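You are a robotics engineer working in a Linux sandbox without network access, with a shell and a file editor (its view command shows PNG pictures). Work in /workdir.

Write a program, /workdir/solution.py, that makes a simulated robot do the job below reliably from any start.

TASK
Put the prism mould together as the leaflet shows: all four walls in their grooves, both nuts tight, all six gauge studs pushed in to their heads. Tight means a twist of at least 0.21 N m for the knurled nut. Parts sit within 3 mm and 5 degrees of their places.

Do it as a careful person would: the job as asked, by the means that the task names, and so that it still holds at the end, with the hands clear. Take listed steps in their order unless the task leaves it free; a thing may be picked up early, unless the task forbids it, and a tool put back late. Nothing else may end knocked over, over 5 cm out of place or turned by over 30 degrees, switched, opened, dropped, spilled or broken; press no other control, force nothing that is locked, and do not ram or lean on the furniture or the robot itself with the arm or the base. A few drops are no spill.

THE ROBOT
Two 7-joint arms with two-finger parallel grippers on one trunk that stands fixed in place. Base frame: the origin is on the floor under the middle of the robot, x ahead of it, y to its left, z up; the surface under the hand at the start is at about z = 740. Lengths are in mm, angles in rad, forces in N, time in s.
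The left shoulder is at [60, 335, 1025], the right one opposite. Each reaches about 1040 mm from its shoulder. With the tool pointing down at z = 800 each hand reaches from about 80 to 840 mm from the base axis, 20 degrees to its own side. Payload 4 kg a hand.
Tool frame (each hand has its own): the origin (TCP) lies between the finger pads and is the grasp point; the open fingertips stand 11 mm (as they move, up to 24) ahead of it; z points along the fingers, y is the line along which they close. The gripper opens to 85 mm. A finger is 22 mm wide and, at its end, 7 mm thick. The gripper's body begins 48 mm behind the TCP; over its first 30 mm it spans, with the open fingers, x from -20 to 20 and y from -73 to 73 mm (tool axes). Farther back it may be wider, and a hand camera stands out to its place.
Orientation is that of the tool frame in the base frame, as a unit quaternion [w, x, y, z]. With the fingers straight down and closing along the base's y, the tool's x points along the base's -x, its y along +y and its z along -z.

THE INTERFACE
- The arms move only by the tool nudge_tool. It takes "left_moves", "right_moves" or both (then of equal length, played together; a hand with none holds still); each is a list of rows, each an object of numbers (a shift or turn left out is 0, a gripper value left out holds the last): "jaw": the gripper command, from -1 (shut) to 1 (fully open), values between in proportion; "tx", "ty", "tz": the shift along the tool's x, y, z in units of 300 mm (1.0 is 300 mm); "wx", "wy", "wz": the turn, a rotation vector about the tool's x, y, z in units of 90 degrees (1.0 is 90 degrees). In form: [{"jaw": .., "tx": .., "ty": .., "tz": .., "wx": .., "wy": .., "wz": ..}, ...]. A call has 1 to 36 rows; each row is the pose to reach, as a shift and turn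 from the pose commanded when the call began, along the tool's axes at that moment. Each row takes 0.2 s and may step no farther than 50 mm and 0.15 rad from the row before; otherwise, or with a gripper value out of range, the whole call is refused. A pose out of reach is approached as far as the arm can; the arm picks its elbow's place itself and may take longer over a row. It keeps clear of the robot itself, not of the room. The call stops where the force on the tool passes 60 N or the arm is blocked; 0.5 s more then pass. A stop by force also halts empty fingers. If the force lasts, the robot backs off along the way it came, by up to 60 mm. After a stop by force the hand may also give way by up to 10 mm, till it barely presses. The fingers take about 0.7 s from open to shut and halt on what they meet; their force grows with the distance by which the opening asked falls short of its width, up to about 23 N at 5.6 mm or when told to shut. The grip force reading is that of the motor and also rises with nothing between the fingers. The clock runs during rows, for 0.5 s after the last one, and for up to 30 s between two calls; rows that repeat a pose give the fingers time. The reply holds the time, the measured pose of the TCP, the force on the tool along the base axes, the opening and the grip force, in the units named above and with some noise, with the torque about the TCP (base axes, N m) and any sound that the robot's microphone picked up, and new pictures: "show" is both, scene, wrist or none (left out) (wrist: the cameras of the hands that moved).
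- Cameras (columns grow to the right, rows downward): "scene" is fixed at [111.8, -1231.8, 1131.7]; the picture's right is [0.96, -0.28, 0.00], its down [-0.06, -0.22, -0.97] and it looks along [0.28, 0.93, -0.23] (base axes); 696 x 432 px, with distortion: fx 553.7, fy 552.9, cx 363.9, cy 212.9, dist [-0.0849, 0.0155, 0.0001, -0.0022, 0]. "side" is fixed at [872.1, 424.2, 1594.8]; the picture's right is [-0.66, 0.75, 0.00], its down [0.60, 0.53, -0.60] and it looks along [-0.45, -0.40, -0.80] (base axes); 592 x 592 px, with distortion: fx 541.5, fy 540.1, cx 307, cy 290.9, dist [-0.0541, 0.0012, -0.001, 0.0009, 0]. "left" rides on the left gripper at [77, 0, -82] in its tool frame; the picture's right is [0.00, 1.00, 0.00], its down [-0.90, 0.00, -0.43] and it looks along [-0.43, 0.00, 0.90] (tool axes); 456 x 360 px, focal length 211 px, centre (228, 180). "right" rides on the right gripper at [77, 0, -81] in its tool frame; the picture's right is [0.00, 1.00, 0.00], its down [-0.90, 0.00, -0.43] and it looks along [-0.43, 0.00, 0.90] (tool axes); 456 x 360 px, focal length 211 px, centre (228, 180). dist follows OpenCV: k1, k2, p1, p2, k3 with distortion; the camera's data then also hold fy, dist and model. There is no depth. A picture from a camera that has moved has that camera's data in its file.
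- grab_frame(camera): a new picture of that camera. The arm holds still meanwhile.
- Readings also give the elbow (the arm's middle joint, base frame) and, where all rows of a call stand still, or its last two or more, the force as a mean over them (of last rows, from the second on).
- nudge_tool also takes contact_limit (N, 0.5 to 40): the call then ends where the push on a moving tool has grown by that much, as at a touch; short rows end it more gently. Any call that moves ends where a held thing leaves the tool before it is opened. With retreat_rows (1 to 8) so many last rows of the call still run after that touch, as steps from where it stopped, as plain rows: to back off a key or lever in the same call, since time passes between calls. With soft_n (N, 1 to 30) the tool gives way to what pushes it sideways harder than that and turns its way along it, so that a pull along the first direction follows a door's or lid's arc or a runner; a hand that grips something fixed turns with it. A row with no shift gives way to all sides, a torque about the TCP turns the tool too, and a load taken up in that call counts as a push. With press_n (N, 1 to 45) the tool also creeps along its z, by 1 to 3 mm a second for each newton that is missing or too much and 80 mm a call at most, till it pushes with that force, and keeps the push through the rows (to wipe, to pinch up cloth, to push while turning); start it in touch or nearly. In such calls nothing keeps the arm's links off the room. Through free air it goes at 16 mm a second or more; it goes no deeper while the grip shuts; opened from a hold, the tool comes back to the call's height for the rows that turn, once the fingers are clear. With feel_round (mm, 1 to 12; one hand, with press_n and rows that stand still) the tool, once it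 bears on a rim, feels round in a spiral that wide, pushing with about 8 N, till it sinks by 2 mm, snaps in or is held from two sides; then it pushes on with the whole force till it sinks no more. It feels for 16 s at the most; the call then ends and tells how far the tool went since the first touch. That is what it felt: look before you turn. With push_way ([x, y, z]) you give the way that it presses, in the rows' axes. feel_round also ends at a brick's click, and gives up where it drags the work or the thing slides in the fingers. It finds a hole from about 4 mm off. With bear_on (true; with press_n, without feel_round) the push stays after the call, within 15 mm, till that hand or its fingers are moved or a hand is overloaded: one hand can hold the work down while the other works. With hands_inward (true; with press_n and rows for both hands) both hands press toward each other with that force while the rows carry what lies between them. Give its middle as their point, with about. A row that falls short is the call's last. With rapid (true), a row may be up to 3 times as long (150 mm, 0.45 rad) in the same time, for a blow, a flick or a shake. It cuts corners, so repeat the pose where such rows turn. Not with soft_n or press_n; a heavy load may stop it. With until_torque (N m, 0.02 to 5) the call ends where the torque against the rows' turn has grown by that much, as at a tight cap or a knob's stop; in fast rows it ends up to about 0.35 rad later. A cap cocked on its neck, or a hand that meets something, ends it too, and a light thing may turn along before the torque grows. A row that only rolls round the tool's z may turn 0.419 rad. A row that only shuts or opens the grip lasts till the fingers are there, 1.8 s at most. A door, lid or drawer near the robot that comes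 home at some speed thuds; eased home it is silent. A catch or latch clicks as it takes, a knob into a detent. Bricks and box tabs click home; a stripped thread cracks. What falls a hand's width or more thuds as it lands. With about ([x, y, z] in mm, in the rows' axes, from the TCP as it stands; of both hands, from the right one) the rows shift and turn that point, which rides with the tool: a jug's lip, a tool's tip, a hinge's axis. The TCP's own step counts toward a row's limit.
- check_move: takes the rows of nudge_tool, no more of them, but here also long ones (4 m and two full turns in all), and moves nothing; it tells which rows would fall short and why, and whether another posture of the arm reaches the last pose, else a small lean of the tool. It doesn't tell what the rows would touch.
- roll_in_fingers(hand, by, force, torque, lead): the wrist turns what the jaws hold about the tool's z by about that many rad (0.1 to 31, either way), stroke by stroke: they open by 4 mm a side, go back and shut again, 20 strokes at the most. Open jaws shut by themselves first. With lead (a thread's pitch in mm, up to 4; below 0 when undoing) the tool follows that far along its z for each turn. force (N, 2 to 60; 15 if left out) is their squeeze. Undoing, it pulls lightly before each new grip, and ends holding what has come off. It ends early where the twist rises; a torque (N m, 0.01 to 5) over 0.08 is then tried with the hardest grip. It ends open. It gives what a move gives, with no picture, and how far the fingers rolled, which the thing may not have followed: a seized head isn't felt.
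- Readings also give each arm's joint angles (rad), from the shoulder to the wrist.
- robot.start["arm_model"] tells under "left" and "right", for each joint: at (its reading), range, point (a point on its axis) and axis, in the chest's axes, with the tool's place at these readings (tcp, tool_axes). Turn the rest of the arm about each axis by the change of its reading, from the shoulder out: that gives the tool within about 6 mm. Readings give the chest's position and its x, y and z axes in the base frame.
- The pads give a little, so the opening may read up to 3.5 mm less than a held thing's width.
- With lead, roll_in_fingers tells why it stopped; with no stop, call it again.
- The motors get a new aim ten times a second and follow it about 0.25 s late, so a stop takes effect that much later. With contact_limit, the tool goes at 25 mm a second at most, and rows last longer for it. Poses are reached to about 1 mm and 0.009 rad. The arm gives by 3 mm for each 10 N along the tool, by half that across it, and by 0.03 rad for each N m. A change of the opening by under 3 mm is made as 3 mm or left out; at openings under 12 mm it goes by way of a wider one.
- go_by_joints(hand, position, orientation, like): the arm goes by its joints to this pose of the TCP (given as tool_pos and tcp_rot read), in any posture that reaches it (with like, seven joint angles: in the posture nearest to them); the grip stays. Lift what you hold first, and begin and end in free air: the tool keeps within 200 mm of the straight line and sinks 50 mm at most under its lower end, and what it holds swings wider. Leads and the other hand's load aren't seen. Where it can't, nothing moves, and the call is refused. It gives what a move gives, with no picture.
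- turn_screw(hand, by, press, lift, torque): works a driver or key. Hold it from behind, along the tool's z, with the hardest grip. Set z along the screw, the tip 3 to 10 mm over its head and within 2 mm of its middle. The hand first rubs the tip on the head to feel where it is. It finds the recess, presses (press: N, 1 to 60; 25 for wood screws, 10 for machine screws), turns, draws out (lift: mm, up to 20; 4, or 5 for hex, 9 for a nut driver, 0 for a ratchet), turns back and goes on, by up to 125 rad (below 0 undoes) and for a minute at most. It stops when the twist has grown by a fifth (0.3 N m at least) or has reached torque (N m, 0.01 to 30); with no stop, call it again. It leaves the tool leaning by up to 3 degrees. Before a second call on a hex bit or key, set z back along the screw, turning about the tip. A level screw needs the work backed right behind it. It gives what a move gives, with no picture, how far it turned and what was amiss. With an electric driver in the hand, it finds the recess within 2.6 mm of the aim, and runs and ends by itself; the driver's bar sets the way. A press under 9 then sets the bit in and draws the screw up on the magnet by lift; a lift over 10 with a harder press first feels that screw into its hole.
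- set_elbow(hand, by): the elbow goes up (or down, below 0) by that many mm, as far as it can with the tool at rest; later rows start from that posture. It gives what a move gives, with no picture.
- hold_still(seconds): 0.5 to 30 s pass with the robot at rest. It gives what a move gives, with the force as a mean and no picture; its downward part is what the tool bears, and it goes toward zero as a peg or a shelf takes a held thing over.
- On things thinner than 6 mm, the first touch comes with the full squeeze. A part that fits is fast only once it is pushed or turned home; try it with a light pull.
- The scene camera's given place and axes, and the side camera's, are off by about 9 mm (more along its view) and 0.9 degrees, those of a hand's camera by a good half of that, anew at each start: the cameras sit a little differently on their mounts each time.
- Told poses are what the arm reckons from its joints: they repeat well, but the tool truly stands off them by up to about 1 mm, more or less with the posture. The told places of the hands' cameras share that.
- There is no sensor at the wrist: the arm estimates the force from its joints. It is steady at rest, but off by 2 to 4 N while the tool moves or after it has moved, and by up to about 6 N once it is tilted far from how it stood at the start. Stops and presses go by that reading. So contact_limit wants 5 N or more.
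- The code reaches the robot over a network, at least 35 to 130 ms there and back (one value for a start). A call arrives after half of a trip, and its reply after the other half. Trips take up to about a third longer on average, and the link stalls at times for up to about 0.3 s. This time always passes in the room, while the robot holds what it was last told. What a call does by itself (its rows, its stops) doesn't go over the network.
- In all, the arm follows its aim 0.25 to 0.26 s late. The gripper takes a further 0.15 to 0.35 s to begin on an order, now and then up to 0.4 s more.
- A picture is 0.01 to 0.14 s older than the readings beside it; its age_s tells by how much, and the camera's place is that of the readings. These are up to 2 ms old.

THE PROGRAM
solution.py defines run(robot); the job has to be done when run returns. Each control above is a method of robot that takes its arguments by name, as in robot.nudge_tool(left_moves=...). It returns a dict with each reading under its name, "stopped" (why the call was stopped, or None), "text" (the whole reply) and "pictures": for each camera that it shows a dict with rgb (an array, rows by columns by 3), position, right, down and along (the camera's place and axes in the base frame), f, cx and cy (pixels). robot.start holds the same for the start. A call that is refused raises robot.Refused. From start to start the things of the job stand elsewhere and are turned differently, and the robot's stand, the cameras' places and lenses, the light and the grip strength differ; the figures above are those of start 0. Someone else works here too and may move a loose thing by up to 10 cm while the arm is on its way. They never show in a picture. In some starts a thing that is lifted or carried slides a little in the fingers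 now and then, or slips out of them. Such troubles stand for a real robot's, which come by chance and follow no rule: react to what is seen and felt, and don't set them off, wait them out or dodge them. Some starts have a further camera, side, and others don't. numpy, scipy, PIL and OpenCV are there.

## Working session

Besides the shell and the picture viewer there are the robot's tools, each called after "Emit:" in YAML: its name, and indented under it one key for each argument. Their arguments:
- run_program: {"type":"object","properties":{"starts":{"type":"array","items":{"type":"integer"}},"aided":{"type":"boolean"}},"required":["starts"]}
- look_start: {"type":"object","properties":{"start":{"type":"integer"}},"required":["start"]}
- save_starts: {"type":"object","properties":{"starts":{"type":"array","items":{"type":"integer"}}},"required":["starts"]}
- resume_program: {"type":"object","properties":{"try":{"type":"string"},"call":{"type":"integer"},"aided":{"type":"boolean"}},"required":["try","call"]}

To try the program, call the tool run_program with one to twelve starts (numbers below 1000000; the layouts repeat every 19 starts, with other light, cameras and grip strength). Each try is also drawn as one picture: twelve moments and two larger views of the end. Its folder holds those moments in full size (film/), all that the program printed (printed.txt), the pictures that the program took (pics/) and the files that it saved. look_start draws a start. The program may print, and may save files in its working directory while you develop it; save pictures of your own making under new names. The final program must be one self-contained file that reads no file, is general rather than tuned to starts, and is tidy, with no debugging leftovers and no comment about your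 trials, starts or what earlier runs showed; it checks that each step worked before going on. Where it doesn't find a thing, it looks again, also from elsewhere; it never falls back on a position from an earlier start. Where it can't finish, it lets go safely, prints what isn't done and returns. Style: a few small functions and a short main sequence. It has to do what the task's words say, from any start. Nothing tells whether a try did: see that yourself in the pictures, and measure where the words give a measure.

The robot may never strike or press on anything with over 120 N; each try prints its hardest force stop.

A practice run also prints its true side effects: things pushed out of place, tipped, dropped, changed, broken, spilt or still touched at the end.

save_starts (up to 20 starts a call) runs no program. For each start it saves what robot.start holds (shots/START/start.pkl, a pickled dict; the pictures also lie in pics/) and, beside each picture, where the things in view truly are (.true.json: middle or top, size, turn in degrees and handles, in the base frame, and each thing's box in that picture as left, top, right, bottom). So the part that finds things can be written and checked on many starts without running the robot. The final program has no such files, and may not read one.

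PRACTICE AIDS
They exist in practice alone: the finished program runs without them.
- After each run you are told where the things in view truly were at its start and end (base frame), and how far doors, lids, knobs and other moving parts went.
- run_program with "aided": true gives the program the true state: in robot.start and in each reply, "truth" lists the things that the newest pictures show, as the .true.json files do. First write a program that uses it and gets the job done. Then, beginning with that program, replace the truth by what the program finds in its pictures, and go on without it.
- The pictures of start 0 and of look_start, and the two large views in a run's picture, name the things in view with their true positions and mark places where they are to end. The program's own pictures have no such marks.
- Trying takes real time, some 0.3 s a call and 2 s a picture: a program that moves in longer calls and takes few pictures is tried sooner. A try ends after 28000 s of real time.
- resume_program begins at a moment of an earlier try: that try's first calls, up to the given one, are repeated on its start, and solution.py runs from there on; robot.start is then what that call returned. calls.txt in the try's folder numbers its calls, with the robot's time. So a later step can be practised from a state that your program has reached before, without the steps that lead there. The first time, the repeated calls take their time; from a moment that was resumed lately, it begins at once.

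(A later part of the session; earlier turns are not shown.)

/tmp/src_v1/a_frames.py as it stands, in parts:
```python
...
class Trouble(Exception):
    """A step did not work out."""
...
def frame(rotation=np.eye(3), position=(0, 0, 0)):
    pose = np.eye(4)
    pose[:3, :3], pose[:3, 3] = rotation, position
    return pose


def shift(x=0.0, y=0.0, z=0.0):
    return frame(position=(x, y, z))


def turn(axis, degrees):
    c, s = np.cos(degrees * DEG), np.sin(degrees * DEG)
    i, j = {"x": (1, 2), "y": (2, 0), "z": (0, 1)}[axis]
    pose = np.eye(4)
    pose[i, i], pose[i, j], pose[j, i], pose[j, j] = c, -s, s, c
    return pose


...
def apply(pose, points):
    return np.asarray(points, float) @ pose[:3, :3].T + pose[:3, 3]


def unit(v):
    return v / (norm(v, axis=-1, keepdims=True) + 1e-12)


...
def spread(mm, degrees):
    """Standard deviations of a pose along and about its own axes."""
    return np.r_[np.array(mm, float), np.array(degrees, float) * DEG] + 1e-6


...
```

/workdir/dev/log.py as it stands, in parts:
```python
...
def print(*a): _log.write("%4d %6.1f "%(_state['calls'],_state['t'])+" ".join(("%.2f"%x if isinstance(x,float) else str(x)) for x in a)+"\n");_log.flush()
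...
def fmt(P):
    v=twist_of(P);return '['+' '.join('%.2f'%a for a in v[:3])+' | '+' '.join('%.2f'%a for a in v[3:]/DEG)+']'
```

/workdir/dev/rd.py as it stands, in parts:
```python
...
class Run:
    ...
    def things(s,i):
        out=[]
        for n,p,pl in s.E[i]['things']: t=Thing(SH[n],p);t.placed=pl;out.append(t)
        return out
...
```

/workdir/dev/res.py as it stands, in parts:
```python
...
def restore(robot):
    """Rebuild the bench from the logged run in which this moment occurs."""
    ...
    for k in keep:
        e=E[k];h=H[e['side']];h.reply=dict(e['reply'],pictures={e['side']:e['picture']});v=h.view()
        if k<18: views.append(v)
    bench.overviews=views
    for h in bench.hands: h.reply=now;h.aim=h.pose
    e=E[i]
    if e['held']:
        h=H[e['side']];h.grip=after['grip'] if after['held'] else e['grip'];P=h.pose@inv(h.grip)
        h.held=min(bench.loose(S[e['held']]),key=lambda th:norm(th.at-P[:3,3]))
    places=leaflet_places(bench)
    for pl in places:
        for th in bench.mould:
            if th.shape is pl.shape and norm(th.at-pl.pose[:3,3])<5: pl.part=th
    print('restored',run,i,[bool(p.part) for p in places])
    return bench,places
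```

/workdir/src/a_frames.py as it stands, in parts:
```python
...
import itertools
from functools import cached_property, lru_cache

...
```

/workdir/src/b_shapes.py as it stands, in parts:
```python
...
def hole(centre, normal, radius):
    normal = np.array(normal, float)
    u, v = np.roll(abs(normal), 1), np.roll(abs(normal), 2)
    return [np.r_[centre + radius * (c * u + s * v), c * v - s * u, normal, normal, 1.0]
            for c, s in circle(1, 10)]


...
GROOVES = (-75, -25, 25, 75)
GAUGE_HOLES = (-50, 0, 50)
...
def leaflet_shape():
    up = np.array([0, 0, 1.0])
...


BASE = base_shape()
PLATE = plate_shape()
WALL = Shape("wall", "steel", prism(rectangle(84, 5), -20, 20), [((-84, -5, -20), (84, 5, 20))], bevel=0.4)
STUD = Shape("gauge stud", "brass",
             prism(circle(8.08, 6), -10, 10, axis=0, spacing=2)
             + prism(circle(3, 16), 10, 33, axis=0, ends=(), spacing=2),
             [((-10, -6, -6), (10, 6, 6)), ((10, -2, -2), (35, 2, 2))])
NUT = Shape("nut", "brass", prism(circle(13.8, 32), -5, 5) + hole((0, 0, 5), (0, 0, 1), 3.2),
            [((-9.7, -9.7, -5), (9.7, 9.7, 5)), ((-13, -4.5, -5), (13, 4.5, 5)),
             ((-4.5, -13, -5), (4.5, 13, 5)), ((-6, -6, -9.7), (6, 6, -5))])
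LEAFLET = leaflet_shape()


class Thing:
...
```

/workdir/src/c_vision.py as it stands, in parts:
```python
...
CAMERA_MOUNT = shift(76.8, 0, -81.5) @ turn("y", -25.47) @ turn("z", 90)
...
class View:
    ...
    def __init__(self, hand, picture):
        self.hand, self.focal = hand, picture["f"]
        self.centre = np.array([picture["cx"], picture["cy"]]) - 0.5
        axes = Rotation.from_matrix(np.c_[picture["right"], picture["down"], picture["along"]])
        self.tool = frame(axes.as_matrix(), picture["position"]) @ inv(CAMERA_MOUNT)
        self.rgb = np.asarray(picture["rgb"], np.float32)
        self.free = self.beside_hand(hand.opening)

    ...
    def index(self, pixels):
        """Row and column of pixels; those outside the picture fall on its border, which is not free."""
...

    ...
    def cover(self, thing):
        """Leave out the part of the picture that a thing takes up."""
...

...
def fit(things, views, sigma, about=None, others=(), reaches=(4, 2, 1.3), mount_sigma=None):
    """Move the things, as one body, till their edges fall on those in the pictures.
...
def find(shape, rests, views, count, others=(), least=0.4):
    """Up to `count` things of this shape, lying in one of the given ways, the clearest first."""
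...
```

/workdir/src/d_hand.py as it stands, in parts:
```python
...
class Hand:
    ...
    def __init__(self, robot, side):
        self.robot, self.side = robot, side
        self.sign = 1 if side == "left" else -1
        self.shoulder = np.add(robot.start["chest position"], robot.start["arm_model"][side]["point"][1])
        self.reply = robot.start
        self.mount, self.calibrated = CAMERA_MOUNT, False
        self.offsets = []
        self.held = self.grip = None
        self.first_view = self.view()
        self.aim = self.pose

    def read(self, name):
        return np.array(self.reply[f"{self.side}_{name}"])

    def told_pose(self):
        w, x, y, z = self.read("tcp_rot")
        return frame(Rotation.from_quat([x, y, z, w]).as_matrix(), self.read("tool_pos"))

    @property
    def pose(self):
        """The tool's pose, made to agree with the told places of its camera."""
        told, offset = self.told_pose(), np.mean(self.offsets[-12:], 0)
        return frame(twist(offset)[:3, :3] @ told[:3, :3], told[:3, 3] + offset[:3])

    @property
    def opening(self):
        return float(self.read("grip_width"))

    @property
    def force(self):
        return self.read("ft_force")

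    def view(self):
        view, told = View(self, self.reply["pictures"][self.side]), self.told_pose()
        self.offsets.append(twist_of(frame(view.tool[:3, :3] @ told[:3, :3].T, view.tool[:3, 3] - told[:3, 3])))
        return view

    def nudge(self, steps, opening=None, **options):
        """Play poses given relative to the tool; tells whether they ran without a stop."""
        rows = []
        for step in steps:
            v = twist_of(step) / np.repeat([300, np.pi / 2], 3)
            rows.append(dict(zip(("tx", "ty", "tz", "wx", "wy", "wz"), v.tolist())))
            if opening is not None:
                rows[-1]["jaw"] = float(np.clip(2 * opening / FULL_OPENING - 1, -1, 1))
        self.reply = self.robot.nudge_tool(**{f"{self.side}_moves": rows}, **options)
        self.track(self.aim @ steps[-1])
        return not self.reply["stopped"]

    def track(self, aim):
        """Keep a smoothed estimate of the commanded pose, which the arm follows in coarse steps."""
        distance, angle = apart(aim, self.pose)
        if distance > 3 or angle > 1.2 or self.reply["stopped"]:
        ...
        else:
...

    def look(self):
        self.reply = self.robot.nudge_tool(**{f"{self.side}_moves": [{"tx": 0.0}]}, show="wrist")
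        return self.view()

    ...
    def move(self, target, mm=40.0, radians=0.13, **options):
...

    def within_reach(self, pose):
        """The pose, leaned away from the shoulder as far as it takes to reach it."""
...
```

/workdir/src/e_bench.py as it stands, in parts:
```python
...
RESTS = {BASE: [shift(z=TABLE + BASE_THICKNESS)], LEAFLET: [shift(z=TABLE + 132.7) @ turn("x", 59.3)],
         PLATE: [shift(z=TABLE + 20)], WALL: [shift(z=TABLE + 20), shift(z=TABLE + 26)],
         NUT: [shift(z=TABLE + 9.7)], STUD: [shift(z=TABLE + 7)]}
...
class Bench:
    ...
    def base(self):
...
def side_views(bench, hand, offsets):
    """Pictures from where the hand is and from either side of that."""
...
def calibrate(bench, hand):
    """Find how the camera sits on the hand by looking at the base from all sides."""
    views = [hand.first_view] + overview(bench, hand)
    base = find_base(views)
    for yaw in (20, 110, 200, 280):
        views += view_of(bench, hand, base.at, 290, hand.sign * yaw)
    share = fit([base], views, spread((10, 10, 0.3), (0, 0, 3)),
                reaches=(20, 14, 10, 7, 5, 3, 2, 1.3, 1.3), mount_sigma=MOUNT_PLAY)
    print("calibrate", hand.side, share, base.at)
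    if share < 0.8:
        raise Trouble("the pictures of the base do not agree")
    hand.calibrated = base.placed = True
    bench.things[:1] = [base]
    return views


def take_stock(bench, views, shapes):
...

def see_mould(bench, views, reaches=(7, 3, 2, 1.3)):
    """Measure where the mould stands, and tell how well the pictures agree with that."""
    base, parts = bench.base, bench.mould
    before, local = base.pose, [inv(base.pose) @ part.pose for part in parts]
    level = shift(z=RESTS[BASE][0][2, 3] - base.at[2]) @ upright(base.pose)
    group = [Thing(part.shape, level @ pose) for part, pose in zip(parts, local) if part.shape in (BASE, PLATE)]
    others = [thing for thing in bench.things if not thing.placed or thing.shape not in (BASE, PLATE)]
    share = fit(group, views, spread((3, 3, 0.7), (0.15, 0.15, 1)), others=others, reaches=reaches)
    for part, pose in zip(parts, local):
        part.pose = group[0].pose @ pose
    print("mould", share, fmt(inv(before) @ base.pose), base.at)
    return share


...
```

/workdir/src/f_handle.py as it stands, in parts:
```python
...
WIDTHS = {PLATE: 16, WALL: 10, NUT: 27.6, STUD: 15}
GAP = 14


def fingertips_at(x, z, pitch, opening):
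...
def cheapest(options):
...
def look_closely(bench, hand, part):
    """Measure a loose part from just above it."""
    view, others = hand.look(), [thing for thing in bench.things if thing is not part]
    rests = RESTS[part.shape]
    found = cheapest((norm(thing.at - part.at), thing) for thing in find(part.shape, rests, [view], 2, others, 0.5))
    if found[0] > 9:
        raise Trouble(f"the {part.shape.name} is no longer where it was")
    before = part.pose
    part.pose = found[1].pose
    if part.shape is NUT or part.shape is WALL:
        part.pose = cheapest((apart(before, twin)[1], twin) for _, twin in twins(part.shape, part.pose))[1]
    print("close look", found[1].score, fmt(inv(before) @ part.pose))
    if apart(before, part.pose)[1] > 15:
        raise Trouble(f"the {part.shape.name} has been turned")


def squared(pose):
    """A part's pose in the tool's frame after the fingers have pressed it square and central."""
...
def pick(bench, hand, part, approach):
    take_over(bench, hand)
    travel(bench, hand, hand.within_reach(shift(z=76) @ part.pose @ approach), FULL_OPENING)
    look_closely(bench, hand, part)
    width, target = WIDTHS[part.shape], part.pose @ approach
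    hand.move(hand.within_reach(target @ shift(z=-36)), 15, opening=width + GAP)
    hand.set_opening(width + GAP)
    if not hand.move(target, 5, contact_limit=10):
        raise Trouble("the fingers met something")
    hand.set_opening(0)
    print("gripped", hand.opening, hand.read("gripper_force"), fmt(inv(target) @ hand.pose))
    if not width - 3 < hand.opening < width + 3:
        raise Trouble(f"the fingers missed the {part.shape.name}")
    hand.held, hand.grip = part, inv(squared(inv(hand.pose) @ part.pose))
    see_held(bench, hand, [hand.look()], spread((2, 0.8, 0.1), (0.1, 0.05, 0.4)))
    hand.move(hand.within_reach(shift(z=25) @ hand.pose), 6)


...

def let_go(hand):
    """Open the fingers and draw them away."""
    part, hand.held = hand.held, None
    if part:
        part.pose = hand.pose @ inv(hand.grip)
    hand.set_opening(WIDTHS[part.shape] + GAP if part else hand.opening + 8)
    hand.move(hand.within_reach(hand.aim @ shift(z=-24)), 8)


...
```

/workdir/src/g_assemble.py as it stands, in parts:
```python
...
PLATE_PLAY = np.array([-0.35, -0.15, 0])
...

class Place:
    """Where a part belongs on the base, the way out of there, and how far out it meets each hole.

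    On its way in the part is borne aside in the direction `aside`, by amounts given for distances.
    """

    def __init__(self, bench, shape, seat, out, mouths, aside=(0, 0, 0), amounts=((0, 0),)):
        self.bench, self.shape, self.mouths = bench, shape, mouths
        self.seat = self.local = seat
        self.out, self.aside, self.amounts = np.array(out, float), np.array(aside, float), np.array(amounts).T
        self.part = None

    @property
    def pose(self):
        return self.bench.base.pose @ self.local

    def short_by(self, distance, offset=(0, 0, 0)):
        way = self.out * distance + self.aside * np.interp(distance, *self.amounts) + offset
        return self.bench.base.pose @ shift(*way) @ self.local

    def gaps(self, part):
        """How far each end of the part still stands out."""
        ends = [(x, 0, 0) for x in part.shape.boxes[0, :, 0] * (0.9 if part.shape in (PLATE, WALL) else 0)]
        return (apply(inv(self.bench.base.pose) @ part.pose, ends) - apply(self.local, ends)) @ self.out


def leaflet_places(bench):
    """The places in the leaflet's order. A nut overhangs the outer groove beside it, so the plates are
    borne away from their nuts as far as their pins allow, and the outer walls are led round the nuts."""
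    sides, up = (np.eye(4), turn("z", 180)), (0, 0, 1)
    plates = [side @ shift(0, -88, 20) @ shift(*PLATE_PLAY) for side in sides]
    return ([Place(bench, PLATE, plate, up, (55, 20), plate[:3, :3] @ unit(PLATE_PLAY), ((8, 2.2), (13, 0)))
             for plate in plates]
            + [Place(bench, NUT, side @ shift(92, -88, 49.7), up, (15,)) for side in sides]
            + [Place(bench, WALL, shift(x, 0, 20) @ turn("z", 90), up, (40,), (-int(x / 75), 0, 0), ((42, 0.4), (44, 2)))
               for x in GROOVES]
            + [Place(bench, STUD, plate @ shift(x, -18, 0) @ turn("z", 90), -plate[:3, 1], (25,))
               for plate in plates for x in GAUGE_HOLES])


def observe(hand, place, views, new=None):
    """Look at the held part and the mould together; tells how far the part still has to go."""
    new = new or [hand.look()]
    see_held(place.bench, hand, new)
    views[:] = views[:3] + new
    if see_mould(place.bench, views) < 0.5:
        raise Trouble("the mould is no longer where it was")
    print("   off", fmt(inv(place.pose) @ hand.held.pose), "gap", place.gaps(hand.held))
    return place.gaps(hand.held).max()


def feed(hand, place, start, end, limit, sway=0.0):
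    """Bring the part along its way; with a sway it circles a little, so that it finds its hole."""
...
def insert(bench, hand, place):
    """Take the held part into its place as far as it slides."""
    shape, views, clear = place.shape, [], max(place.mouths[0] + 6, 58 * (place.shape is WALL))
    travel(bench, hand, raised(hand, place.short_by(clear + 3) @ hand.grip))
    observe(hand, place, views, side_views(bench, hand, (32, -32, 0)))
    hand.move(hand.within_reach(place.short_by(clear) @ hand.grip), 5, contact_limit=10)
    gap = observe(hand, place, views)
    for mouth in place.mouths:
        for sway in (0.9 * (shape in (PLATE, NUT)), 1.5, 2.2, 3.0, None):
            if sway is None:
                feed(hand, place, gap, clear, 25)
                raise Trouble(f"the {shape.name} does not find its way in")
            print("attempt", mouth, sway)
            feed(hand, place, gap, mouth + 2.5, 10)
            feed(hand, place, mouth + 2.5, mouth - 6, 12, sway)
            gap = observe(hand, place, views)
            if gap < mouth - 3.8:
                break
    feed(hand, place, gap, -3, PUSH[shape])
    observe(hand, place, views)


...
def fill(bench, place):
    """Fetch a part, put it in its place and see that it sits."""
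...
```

View /workdir/view/a.png

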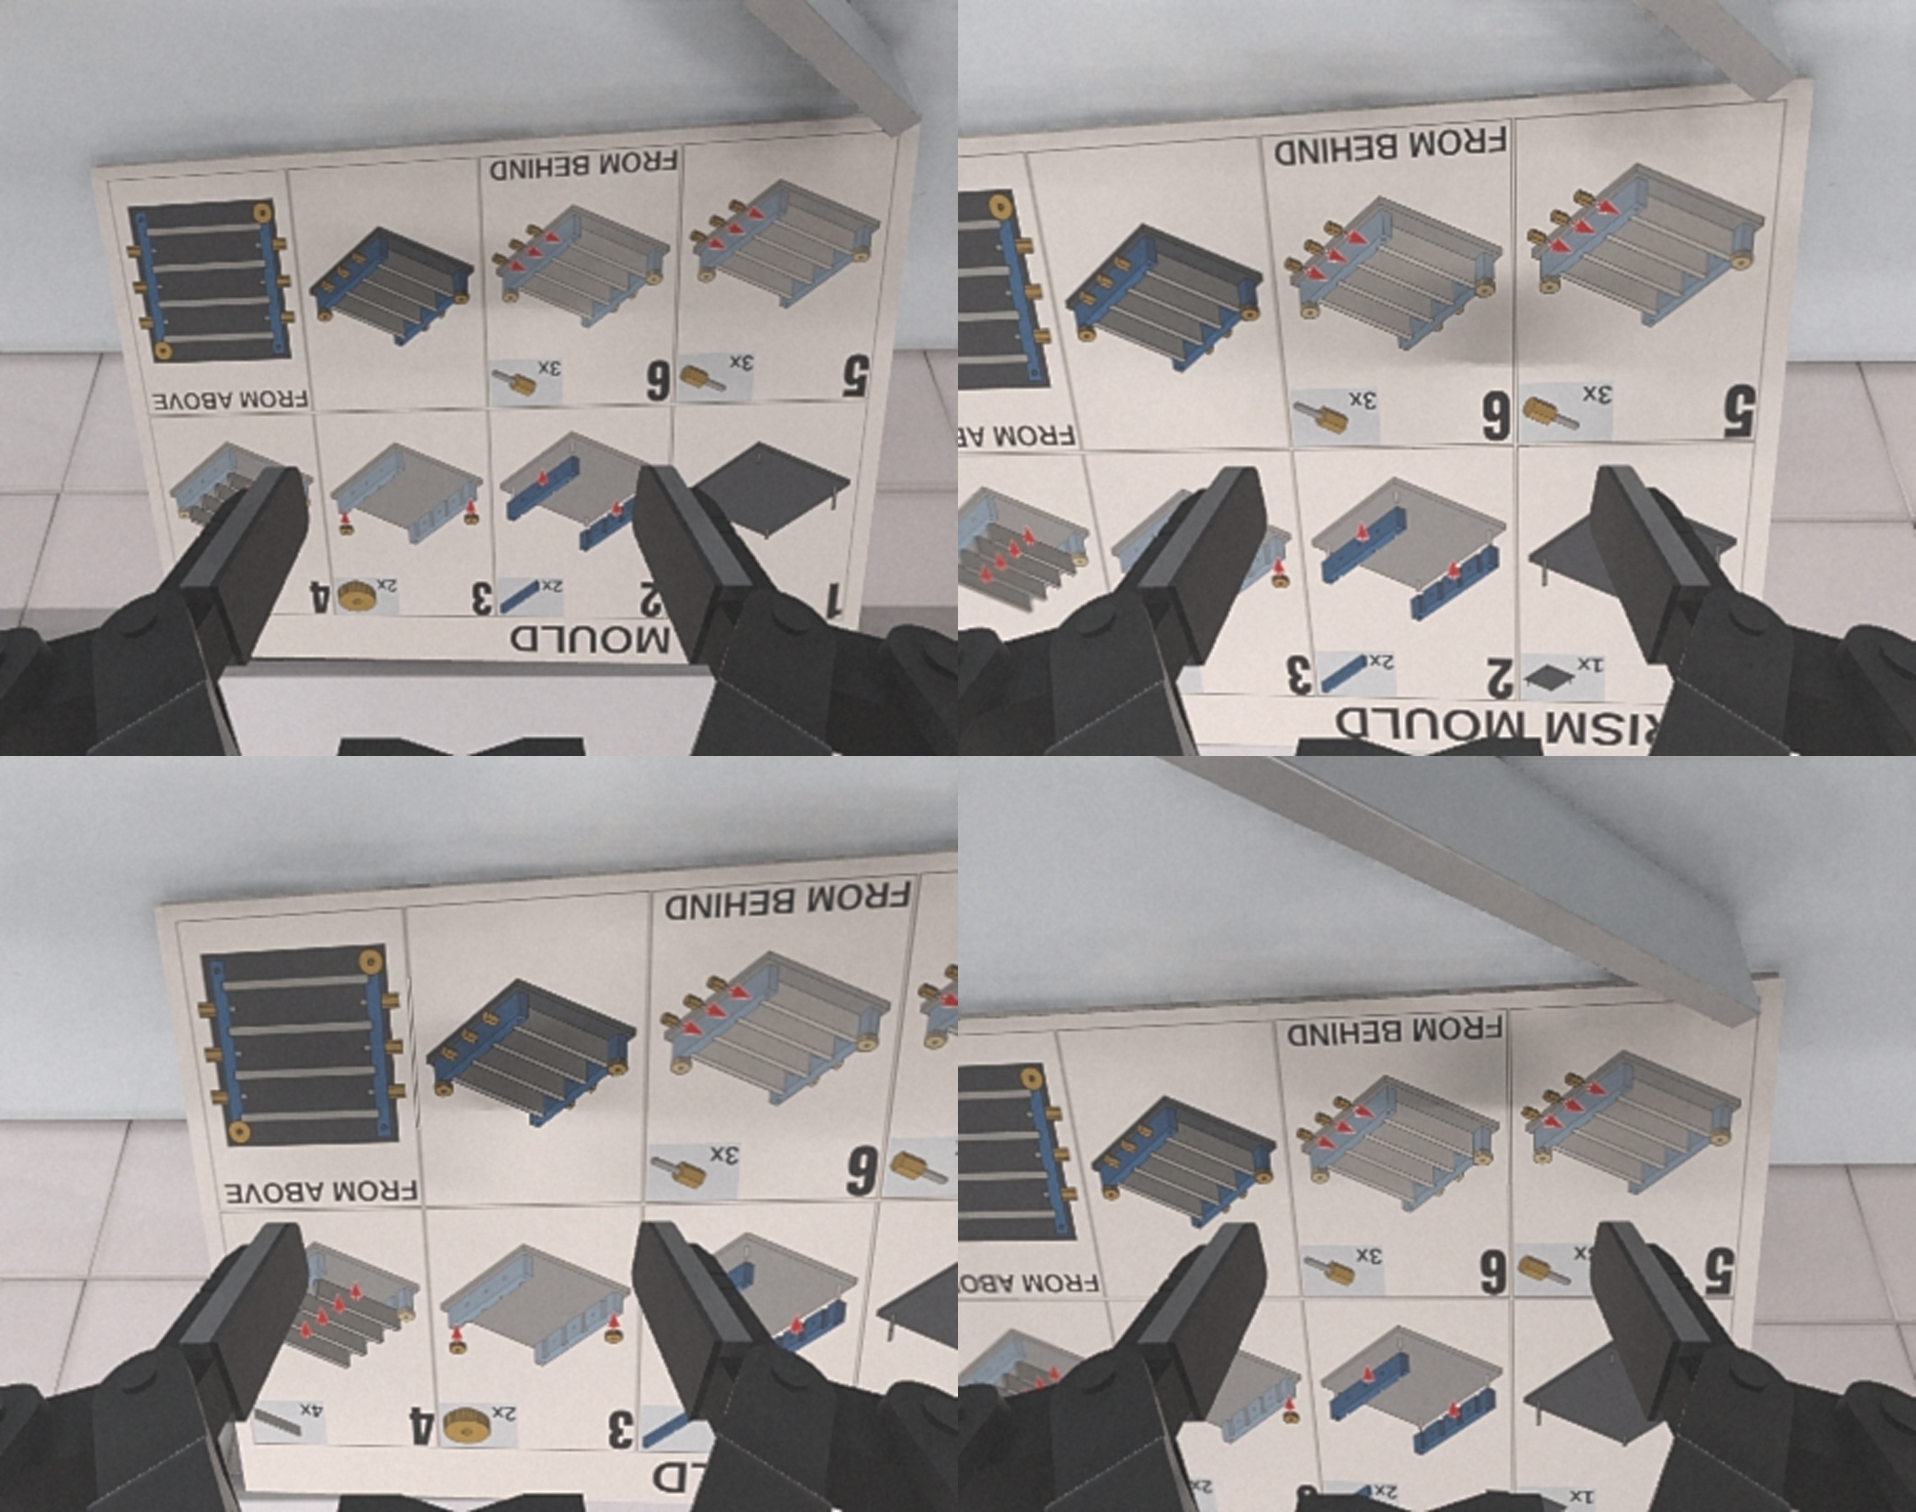

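```bash
cd /workdir && cp -r src /tmp/src_v2
python3 - <<'E'
import re
def sub(p,a,b,n=1):
    s=open(p).read();assert a in s,(p,a);open(p,'w').write(s.replace(a,b) if n==0 else s.replace(a,b,n))
c='src/c_vision.py'
sub(c,"""        self.tool = frame(axes.as_matrix(), picture["position"]) @ inv(CAMERA_MOUNT)
""","""        self.told = frame(axes.as_matrix(), picture["position"]) @ inv(CAMERA_MOUNT)
""")
sub(c,"""    @property
    def camera(self):
""","""    @property
    def tool(self):
        return shift(*self.hand.bias) @ self.told

    @property
    def camera(self):
""")
d='src/d_hand.py'
sub(d,"self.mount, self.calibrated = CAMERA_MOUNT, False","self.mount, self.bias, self.calibrated = CAMERA_MOUNT, np.zeros(3), False")
sub(d,"self.held = self.grip = None","self.held = self.grip = self.gripped_at = None")
sub(d,"told[:3, 3] + offset[:3])","told[:3, 3] + offset[:3] + self.bias)")
sub(d,"view.tool[:3, :3] @ told[:3, :3].T, view.tool[:3, 3] - told[:3, 3]","view.told[:3, :3] @ told[:3, :3].T, view.told[:3, 3] - told[:3, 3]")
sub(d,"""        self.track(self.aim @ steps[-1])
""","""        self.track(self.aim @ steps[-1])
        if self.held and self.opening < self.gripped_at - 5:
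            part, self.held = self.held, None
            part.pose = self.pose @ inv(self.grip)
            raise Trouble(f"the {part.shape.name} slipped out")
""")
sub(d,"""        self.reply = self.robot.nudge_tool(**{f"{self.side}_moves": [{"tx": 0.0}]}, show="wrist")
""","""        self.nudge([np.eye(4)], show="wrist")
""")
e='src/e_bench.py'
sub(e,"""    hand.calibrated = base.placed = True
    bench.things[:1] = [base]
""","""    hand.calibrated = base.placed = True
    bench.things = bench.things or [base]
    hand.bias = (bench.base.at - base.at) * (1, 1, 0)
    hand.aim = hand.pose
""")
sub(e,"def see_mould(bench, views, reaches=(7, 3, 2, 1.3)):","def see_mould(bench, views):")
sub(e,"""    others = [thing for thing in bench.things if not thing.placed or thing.shape not in (BASE, PLATE)]
    share = fit(group, views, spread((3, 3, 0.7), (0.15, 0.15, 1)), others=others, reaches=reaches)
""","""    others = [thing for thing in bench.things if thing is not views[0].hand.held
              and not (thing.placed and thing.shape in (BASE, PLATE))]
    share = fit(group, views, spread((1, 1, 1), (0.15, 0.15, 0.3)), others=others)
""")
f='src/f_handle.py'
sub(f,"""    view, others = hand.look(), [thing for thing in bench.things if thing is not part]
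    rests = RESTS[part.shape]
    found = cheapest((norm(thing.at - part.at), thing) for thing in find(part.shape, rests, [view], 2, others, 0.5))
    if found[0] > 9:""","""    views = side_views(bench, hand, (38, -38, 0) if part.shape is WALL else (0,))
    others = [thing for thing in bench.things if thing is not part]
    found = cheapest((norm(thing.at - part.at), thing) for thing in find(part.shape, RESTS[part.shape], views, 2, others, 0.55))
    if found[0] > 12:""")
s=open(f).read()
a=s.index("    hand.held, hand.grip = part, inv(squared");b=s.index("def let_go")
s=s[:a]+'''    hand.held, hand.grip, hand.gripped_at = part, inv(squared(inv(hand.pose) @ part.pose)), hand.opening
    hand.grip = measure_grip(bench, hand, hand.look(), spread((2, 0.8, 0.1), (0.1, 0.05, 0.4)))
    hand.move(hand.within_reach(shift(z=25) @ hand.pose), 6)


def measure_grip(bench, hand, view, sigma):
    """The tool's pose in the frame of the held part, as a picture shows it."""
    part = Thing(hand.held.shape, view.tool @ inv(hand.grip))
    before = part.pose
    about = frame(part.pose[:3, :3], apply(view.tool, (0, 0, 16)))
    share = fit([part], [view], sigma, about=about, others=bench.mould, reaches=(6, 3, 2, 1.3))
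    print("held", share, fmt(inv(before) @ part.pose), hand.opening, hand.force)
    return inv(part.pose) @ view.tool


def see_held(bench, hand, views):
    """Follow the part if it has moved in the fingers by more than a picture's doubt, and mask it in the views."""
    part = hand.held
    grip = measure_grip(bench, hand, views[-1], spread((1.5 if part.shape in BARS else 0.1, 0.2, 1.5), (0.1, 1.5, 0.15)))
    ends = part.shape.boxes[0] * (1, 0, 0)
    if (abs(apply(hand.grip @ inv(grip), ends) - ends) > DOUBTS[part.shape]).any():
        print("   moved")
        hand.grip = grip
    for view in views:
        part.pose = view.tool @ inv(hand.grip)
        view.cover(part)


'''+s[b:]
s=s.replace("GAP = 14\n","GAP = 14\nDOUBTS = {PLATE: 0.5, WALL: (1.2, 1, 3.5), NUT: 1.0, STUD: 1.0}\n")
open(f,'w').write(s)
sub('src/b_shapes.py',"LEAFLET = leaflet_shape()\n","LEAFLET = leaflet_shape()\nBARS = (PLATE, WALL)\n")
g='src/g_assemble.py'
s=open(g).read()
a=s.index("class Place:");b=s.index("def observe")
s=s[:a]+'''class Place:
    """Where a part belongs on the base, the way out of there, and how far out it meets each hole.
    The detour tells how the part is borne aside at each distance on its way in."""

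    def __init__(self, bench, shape, seat, out, mouths, detour=lambda distance: np.eye(4)):
        self.bench, self.shape, self.mouths, self.detour = bench, shape, mouths, detour
        self.seat = self.local = seat
        self.out, self.part = np.array(out, float), None

    @property
    def pose(self):
        return self.bench.base.pose @ self.local

    def short_by(self, distance, offset=(0, 0, 0)):
        return self.bench.base.pose @ self.detour(distance) @ shift(*self.out * distance + offset) @ self.local

    def gaps(self, part):
        """How far each end of the part still stands out."""
        ends = part.shape.boxes[0] * (0.9 * (part.shape in BARS), 0, 0)
        return (apply(inv(self.bench.base.pose) @ part.pose, ends) - apply(self.local, ends)) @ self.out


def away_from_nut(side, distance):
    """A nut overhangs the outer groove beside it, so a plate is borne away from it as far as the pins allow."""
    return shift(*side[:3, :3] @ unit(PLATE_PLAY) * np.interp(distance, (8, 13), (2.2, 0)))


def round_nut(x, distance):
    """An outer wall leans away from the nut as far as its grooves allow."""
    sign, lean = int(x / 75), np.interp(distance, (0, 5, 20, 26, 29), (0, 1.5, 3, 4.6, 6.5))
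    return shift(x - 0.4 * sign, 0.4 * sign, 36) @ turn("y", -sign * lean) @ shift(-x, 0, -36)


def leaflet_places(bench):
    """The places in the leaflet's order."""
    sides, up = (np.eye(4), turn("z", 180)), (0, 0, 1)
    plates = [side @ shift(0, -88, 20) @ shift(*PLATE_PLAY) for side in sides]
    return ([Place(bench, PLATE, plate, up, (55, 20), partial(away_from_nut, plate)) for plate in plates]
            + [Place(bench, NUT, side @ shift(92, -88, 49.7), up, (15,)) for side in sides]
            + [Place(bench, WALL, shift(x, 0, 20) @ turn("z", 90), up, (40,), partial(round_nut, x)) for x in GROOVES]
            + [Place(bench, STUD, plate @ shift(x, -18, 0) @ turn("z", 90), -plate[:3, 1], (25,))
               for plate in plates for x in GAUGE_HOLES])


'''+s[b:]
s=s.replace("""            feed(hand, place, mouth + 2.5, mouth - 6, 12, sway)
            gap = observe(hand, place, views)
            if gap < mouth - 3.8:""","""            feed(hand, place, mouth + 2.5, mouth - depth, 12, sway)
            gap = observe(hand, place, views)
            if gap < mouth - 0.62 * depth:""")
s=s.replace("""    for mouth in place.mouths:
""","""    depth = 10 if shape is WALL else 6
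    for mouth in place.mouths:
""")
open(g,'w').write(s)
sub('src/a_frames.py',"cached_property, lru_cache","cached_property, lru_cache, partial")
sub('dev/res.py',"h.held=min(","h.gripped_at=h.opening;h.held=min(")
E
grep -n "view 65\|view 66\|view 64" runs/012_start7/dbg.txt; sed -n 205,222p runs/012_start7/calls.txt | cut -c1-150
cat > dev/t_wall.py <<'E'
def run(robot):
    try:
        bench,places=restore(robot)
        for place in places[4:8:3]:
            fill(bench,place)
    except Exception: print(traceback.format_exc())
E
echo "012_start7 012_start0 012_start14 008_start4 008_start3 008_start14" > dev/resume.txt; ./build.sh log res t_wall
```

```text
194: 209  813.1   view 64 left
198: 214  821.4   view 65 left
200: 219  831.0   view 66 left
205 806.5 s nudge_tool
206 807.3 s nudge_tool
207 809.3 s nudge_tool
208 812.3 s nudge_tool
209 813.1 s nudge_tool
210 815.8 s nudge_tool
211 816.8 s nudge_tool
212 819.3 s nudge_tool
213 820.7 s nudge_tool
214 821.4 s nudge_tool
215 823.4 s nudge_tool
216 825.0 s nudge_tool
217 828.8 s nudge_tool
218 830.3 s nudge_tool
219 831.0 s nudge_tool
220 832.8 s nudge_tool
221 833.6 s nudge_tool
222 834.9 s nudge_tool
```

```bash
cd /workdir; ls; cat build.sh; wc -l src/* dev/*.py; cat src/a_frames.py src/b_shapes.py
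```

```text
__pycache__
build.sh
dev
pics
runs
shots
solution.py
src
start0
view
#!/bin/bash
cd /workdir; cat src/[a-z]_*.py > solution.py
for f in "$@"; do printf '\n\n' >> solution.py; cat dev/$f.py >> solution.py; done
python3 -m py_compile solution.py
    77 src/a_frames.py
   170 src/b_shapes.py
   309 src/c_vision.py
   158 src/d_hand.py
   192 src/e_bench.py
   200 src/f_handle.py
   173 src/g_assemble.py
  1260 dev/_lib.py
    21 dev/c1.py
    13 dev/c2.py
    24 dev/c3.py
    28 dev/c4.py
    16 dev/d1.py
    13 dev/d2.py
    15 dev/d3.py
    14 dev/e1.py
     9 dev/e2.py
    18 dev/g1.py
    21 dev/g2.py
    24 dev/g3.py
   117 dev/geo.py
    23 dev/l1.py
    10 dev/l2.py
    36 dev/lib0.py
    35 dev/log.py
    16 dev/m.py
    49 dev/off.py
    21 dev/p1.py
    19 dev/pl.py
    33 dev/rd.py
    38 dev/res.py
     9 dev/sheet.py
    11 dev/show.py
    18 dev/t_all.py
    16 dev/t_arm.py
    35 dev/t_first.py
    35 dev/t_probe.py
    35 dev/t_survey.py
     6 dev/t_wall.py
     8 dev/truth.py
    18 dev/x.py
  3343 total
"""Assembles the prism mould in the leaflet's order: end plates, nuts, walls, gauge studs.

Every part is found in the hand cameras' pictures by fitting its edges. Poses are 4x4
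matrices in mm. Long parts lie along their own x axis and are gripped across their y axis.
"""
import itertools
from functools import cached_property, lru_cache, partial

import cv2
import numpy as np
from numpy.linalg import inv, norm
from scipy.ndimage import gaussian_filter1d
from scipy.spatial.transform import Rotation

TABLE = 740.0
DEG = np.pi / 180


class Trouble(Exception):
    """A step did not work out."""


# ---------------------------------------------------------------- frames

def frame(rotation=np.eye(3), position=(0, 0, 0)):
    pose = np.eye(4)
    pose[:3, :3], pose[:3, 3] = rotation, position
    return pose


def shift(x=0.0, y=0.0, z=0.0):
    return frame(position=(x, y, z))


def turn(axis, degrees):
    c, s = np.cos(degrees * DEG), np.sin(degrees * DEG)
    i, j = {"x": (1, 2), "y": (2, 0), "z": (0, 1)}[axis]
    pose = np.eye(4)
    pose[i, i], pose[i, j], pose[j, i], pose[j, j] = c, -s, s, c
    return pose


def twist(v):
    """The pose given by a shift (mm) and a rotation vector (rad)."""
    return frame(Rotation.from_rotvec(v[3:]).as_matrix(), v[:3])


def twist_of(pose):
    return np.r_[pose[:3, 3], Rotation.from_matrix(pose[:3, :3]).as_rotvec()]


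def apart(a, b):
    """Distance (mm) and angle (degrees) between two poses."""
    v = twist_of(inv(a) @ b)
    return norm(v[:3]), norm(v[3:]) / DEG


def apply(pose, points):
    return np.asarray(points, float) @ pose[:3, :3].T + pose[:3, 3]


def unit(v):
    return v / (norm(v, axis=-1, keepdims=True) + 1e-12)


def dot(a, b):
    return (a * b).sum(-1)


def spread(mm, degrees):
    """Standard deviations of a pose along and about its own axes."""
    return np.r_[np.array(mm, float), np.array(degrees, float) * DEG] + 1e-6


DOWN = turn("y", 180)


# ---------------------------------------------------------------- shapes

def circle(radius, corners=24):
    angles = np.arange(corners) * 2 * np.pi / corners
    return radius * np.c_[np.cos(angles), np.sin(angles)]


def rectangle(x, y):
    return np.array([(-x, -y), (x, -y), (x, y), (-x, y)], float)


def edge(a, b, face1, face2, inner, spacing):
    """Samples of an edge: point, direction, the two faces' normals, weight off the outline."""
    count = max(1 if norm(b - a) < 9 else 6, int(norm(b - a) / spacing))
    return [np.r_[a + (b - a) * (k + 0.5) / count, unit(b - a), face1, face2, inner]
            for k in range(count)]


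def prism(outline, low, high, axis=2, inner=1.0, ends=(0, 1), spacing=3.0):
    """Edge samples of a counter-clockwise outline drawn out along an axis."""
    def lift(uv, w):
        return np.roll(np.r_[uv, w], axis + 1)

    along = unit(np.roll(outline, -1, 0) - outline)
    out = np.c_[along[:, 1], -along[:, 0]]
    samples = []
    for i, a in enumerate(outline):
        b = outline[(i + 1) % len(outline)]
        for end in ends:
            w = (low, high)[end]
            samples += edge(lift(a, w), lift(b, w), lift(out[i], 0), lift((0, 0), 2 * end - 1),
                            inner, spacing)
        if out[i - 1] @ along[i] < 0:
            sharp = out[i - 1] @ out[i] < 0.9
            samples += edge(lift(a, low), lift(a, high), lift(out[i - 1], 0), lift(out[i], 0),
                            inner * sharp, spacing)
    return samples


def hole(centre, normal, radius):
    normal = np.array(normal, float)
    u, v = np.roll(abs(normal), 1), np.roll(abs(normal), 2)
    return [np.r_[centre + radius * (c * u + s * v), c * v - s * u, normal, normal, 1.0]
            for c, s in circle(1, 10)]


class Shape:
    """A kind of thing: edge samples for seeing it, boxes for its bulk, and its colour."""

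    def __init__(self, name, colour, samples, boxes, bevel=0.0):
        self.name, self.colour, self.bevel = name, colour, bevel
        self.samples = np.array(samples)
        self.boxes = np.array(boxes, float)
        low, high = self.boxes[0]
        grid = np.array(list(itertools.product(np.linspace(0.08, 0.92, 7), (0.3, 0.7), (0.3, 0.7))))
        self.inside = low + grid * (high - low)
        self.top = np.c_[self.inside[::2, :2], np.full(len(grid) // 2, high[2])]


GROOVES = (-75, -25, 25, 75)
GAUGE_HOLES = (-50, 0, 50)
BASE_THICKNESS = 14.0


def base_shape():
    samples = prism(rectangle(110, 105), -BASE_THICKNESS, 0, inner=0, spacing=4)
    boxes = [((-110, -105, -BASE_THICKNESS), (110, 105, 0))]
    for x, y in itertools.product((-92, 92), (-88, 88)):
        height = 55 if x * y < 0 else 20
        boxes.append(((x - 3, y - 3, 0), (x + 3, y + 3, height)))
    return Shape("base", "dark", samples, boxes, bevel=1.8)


def plate_shape():
    notches = [(x + dx, y) for x in GROOVES[::-1]
               for dx, y in ((5.4, 8), (5.4, 3.7), (-5.4, 3.7), (-5.4, 8))]
    outline = np.array([(-102, -8), (102, -8), (102, 8)] + notches + [(-102, 8)])
    samples = prism(outline, -20, 20)
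    for sign in (-1, 1):
        for x in (-92, 92):
            samples += hole((x, 0, 20 * sign), (0, 0, sign), 3.3)
        for x in GAUGE_HOLES:
            samples += hole((x, 8 * sign, 0), (0, sign, 0), 3.2)
    cuts = [-102] + [x + dx for x in GROOVES for dx in (-5.4, 5.4)] + [102]
    lands = [((a, 0, -20), (b, 8, 20)) for a, b in zip(cuts[::2], cuts[1::2])]
    return Shape("end plate", "blue", samples, [((-102, -8, -20), (102, 3.7, 20))] + lands, bevel=0.4)


def leaflet_shape():
    up = np.array([0, 0, 1.0])
    rules = [((x, -141, 0), (x, 115, 0)) for x in (-101, 0, 101)] + [((-202, y, 0), (202, y, 0)) for y in (-13, 115)]
    printed = [sample for a, b in np.array(rules, float) for sample in edge(a, b, up, up, 1.0, 10)]
    return Shape("leaflet", "paper", prism(rectangle(210, 148.5), -2, 0, ends=(1,), spacing=10) + printed,
                 [((-210, -148.5, -2), (210, 148.5, 0))])


BASE = base_shape()
PLATE = plate_shape()
WALL = Shape("wall", "steel", prism(rectangle(84, 5), -20, 20), [((-84, -5, -20), (84, 5, 20))], bevel=0.4)
STUD = Shape("gauge stud", "brass",
             prism(circle(8.08, 6), -10, 10, axis=0, spacing=2)
             + prism(circle(3, 16), 10, 33, axis=0, ends=(), spacing=2),
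             [((-10, -6, -6), (10, 6, 6)), ((10, -2, -2), (35, 2, 2))])
NUT = Shape("nut", "brass", prism(circle(13.8, 32), -5, 5) + hole((0, 0, 5), (0, 0, 1), 3.2),
            [((-9.7, -9.7, -5), (9.7, 9.7, 5)), ((-13, -4.5, -5), (13, 4.5, 5)),
             ((-4.5, -13, -5), (4.5, 13, 5)), ((-6, -6, -9.7), (6, 6, -5))])
LEAFLET = leaflet_shape()
BARS = (PLATE, WALL)


class Thing:
    def __init__(self, shape, pose):
        self.shape, self.pose = shape, pose
        self.placed = False

    @property
    def at(self):
        return self.pose[:3, 3]

    def distance(self, points):
        """How far each point is from the thing's bulk; below zero inside it."""
        local = apply(inv(self.pose), points)[:, None]
        out = np.maximum(self.shape.boxes[:, 0] - local, local - self.shape.boxes[:, 1])
        return (norm(np.maximum(out, 0), axis=2) + np.minimum(out.max(2), 0)).min(1)

    def hides(self, points, eye, margin):
        """Which points the thing, grown by the margin, covers as seen from the eye."""
        local = apply(inv(self.pose), points)[:, None]
        ray = apply(inv(self.pose), eye) - local + 1e-9
        a = (self.shape.boxes[:, 0] - margin - local) / ray
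        b = (self.shape.boxes[:, 1] + margin - local) / ray
        enter, leave = np.minimum(a, b).max(2), np.maximum(a, b).min(2)
        return ((enter < leave) & (leave > 0) & (enter < 1)).any(1)


def fingertip(opening):
    """How far the fingertips stand ahead of the TCP."""
    return np.sqrt(57.15 ** 2 - (opening / 2 - 5) ** 2) - 32.5


def hand_pieces(opening):
    """The hand as tapered blocks, each between two levels of (x range, y range, z); fingers first."""
    tip, h = fingertip(opening), opening / 2
    finger = [(11, h, h + 7, tip), (11, h, h + 8, tip - 6), (11, h, h + 14, tip - 8), (11, h, h + 14, tip - 37)]
    inner_link = [(19.5, h, h + 12, tip - 40), (19.5, 5, 22, -70)]
    outer_link = [(9, h, h + 14, tip - 35), (10, h + 5, h + 33, tip - 50), (9, 15, 73, -62), (9, 15, 68, -90)]
    pieces = [[((-x, x), (side * a, side * b), z) for x, a, b, z in pair]
              for side in (-1, 1) for link in (finger, inner_link, outer_link) for pair in zip(link, link[1:])]
    pieces.append([((-20, 20), (-20, 20), -52), ((-20, 20), (-42, 42), -85)])
    for xs, y, near, far in (((-57, 40), 38, -85, -125), ((60, 100), 16, -82, -120),
                             ((-40, 80), 50, -130, -180), ((-48, 48), 48, -180, -340)):
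        pieces.append([(xs, (-y, y), near), (xs, (-y, y), far)])
    return [np.array([[[(x, y, z) for y in ys] for x in xs] for xs, ys, z in piece]) for piece in pieces]


def block_points(corners, spacing):
    """Points spread through a block given by its 2 x 2 x 2 corners."""
    for axis in range(3):
        a, b = np.take(corners, 0, axis), np.take(corners, 1, axis)
        steps = np.linspace(0, 1, 2 + int(norm(b - a, axis=-1).max() / spacing))
        corners = np.stack([a + (b - a) * s for s in steps], axis)
    return corners.reshape(-1, 3)


@lru_cache
def hand_points(opening):
    return np.vstack([block_points(piece, 7 if piece[..., 2].min() > -45 else 28)
                      for piece in hand_pieces(opening)])
```

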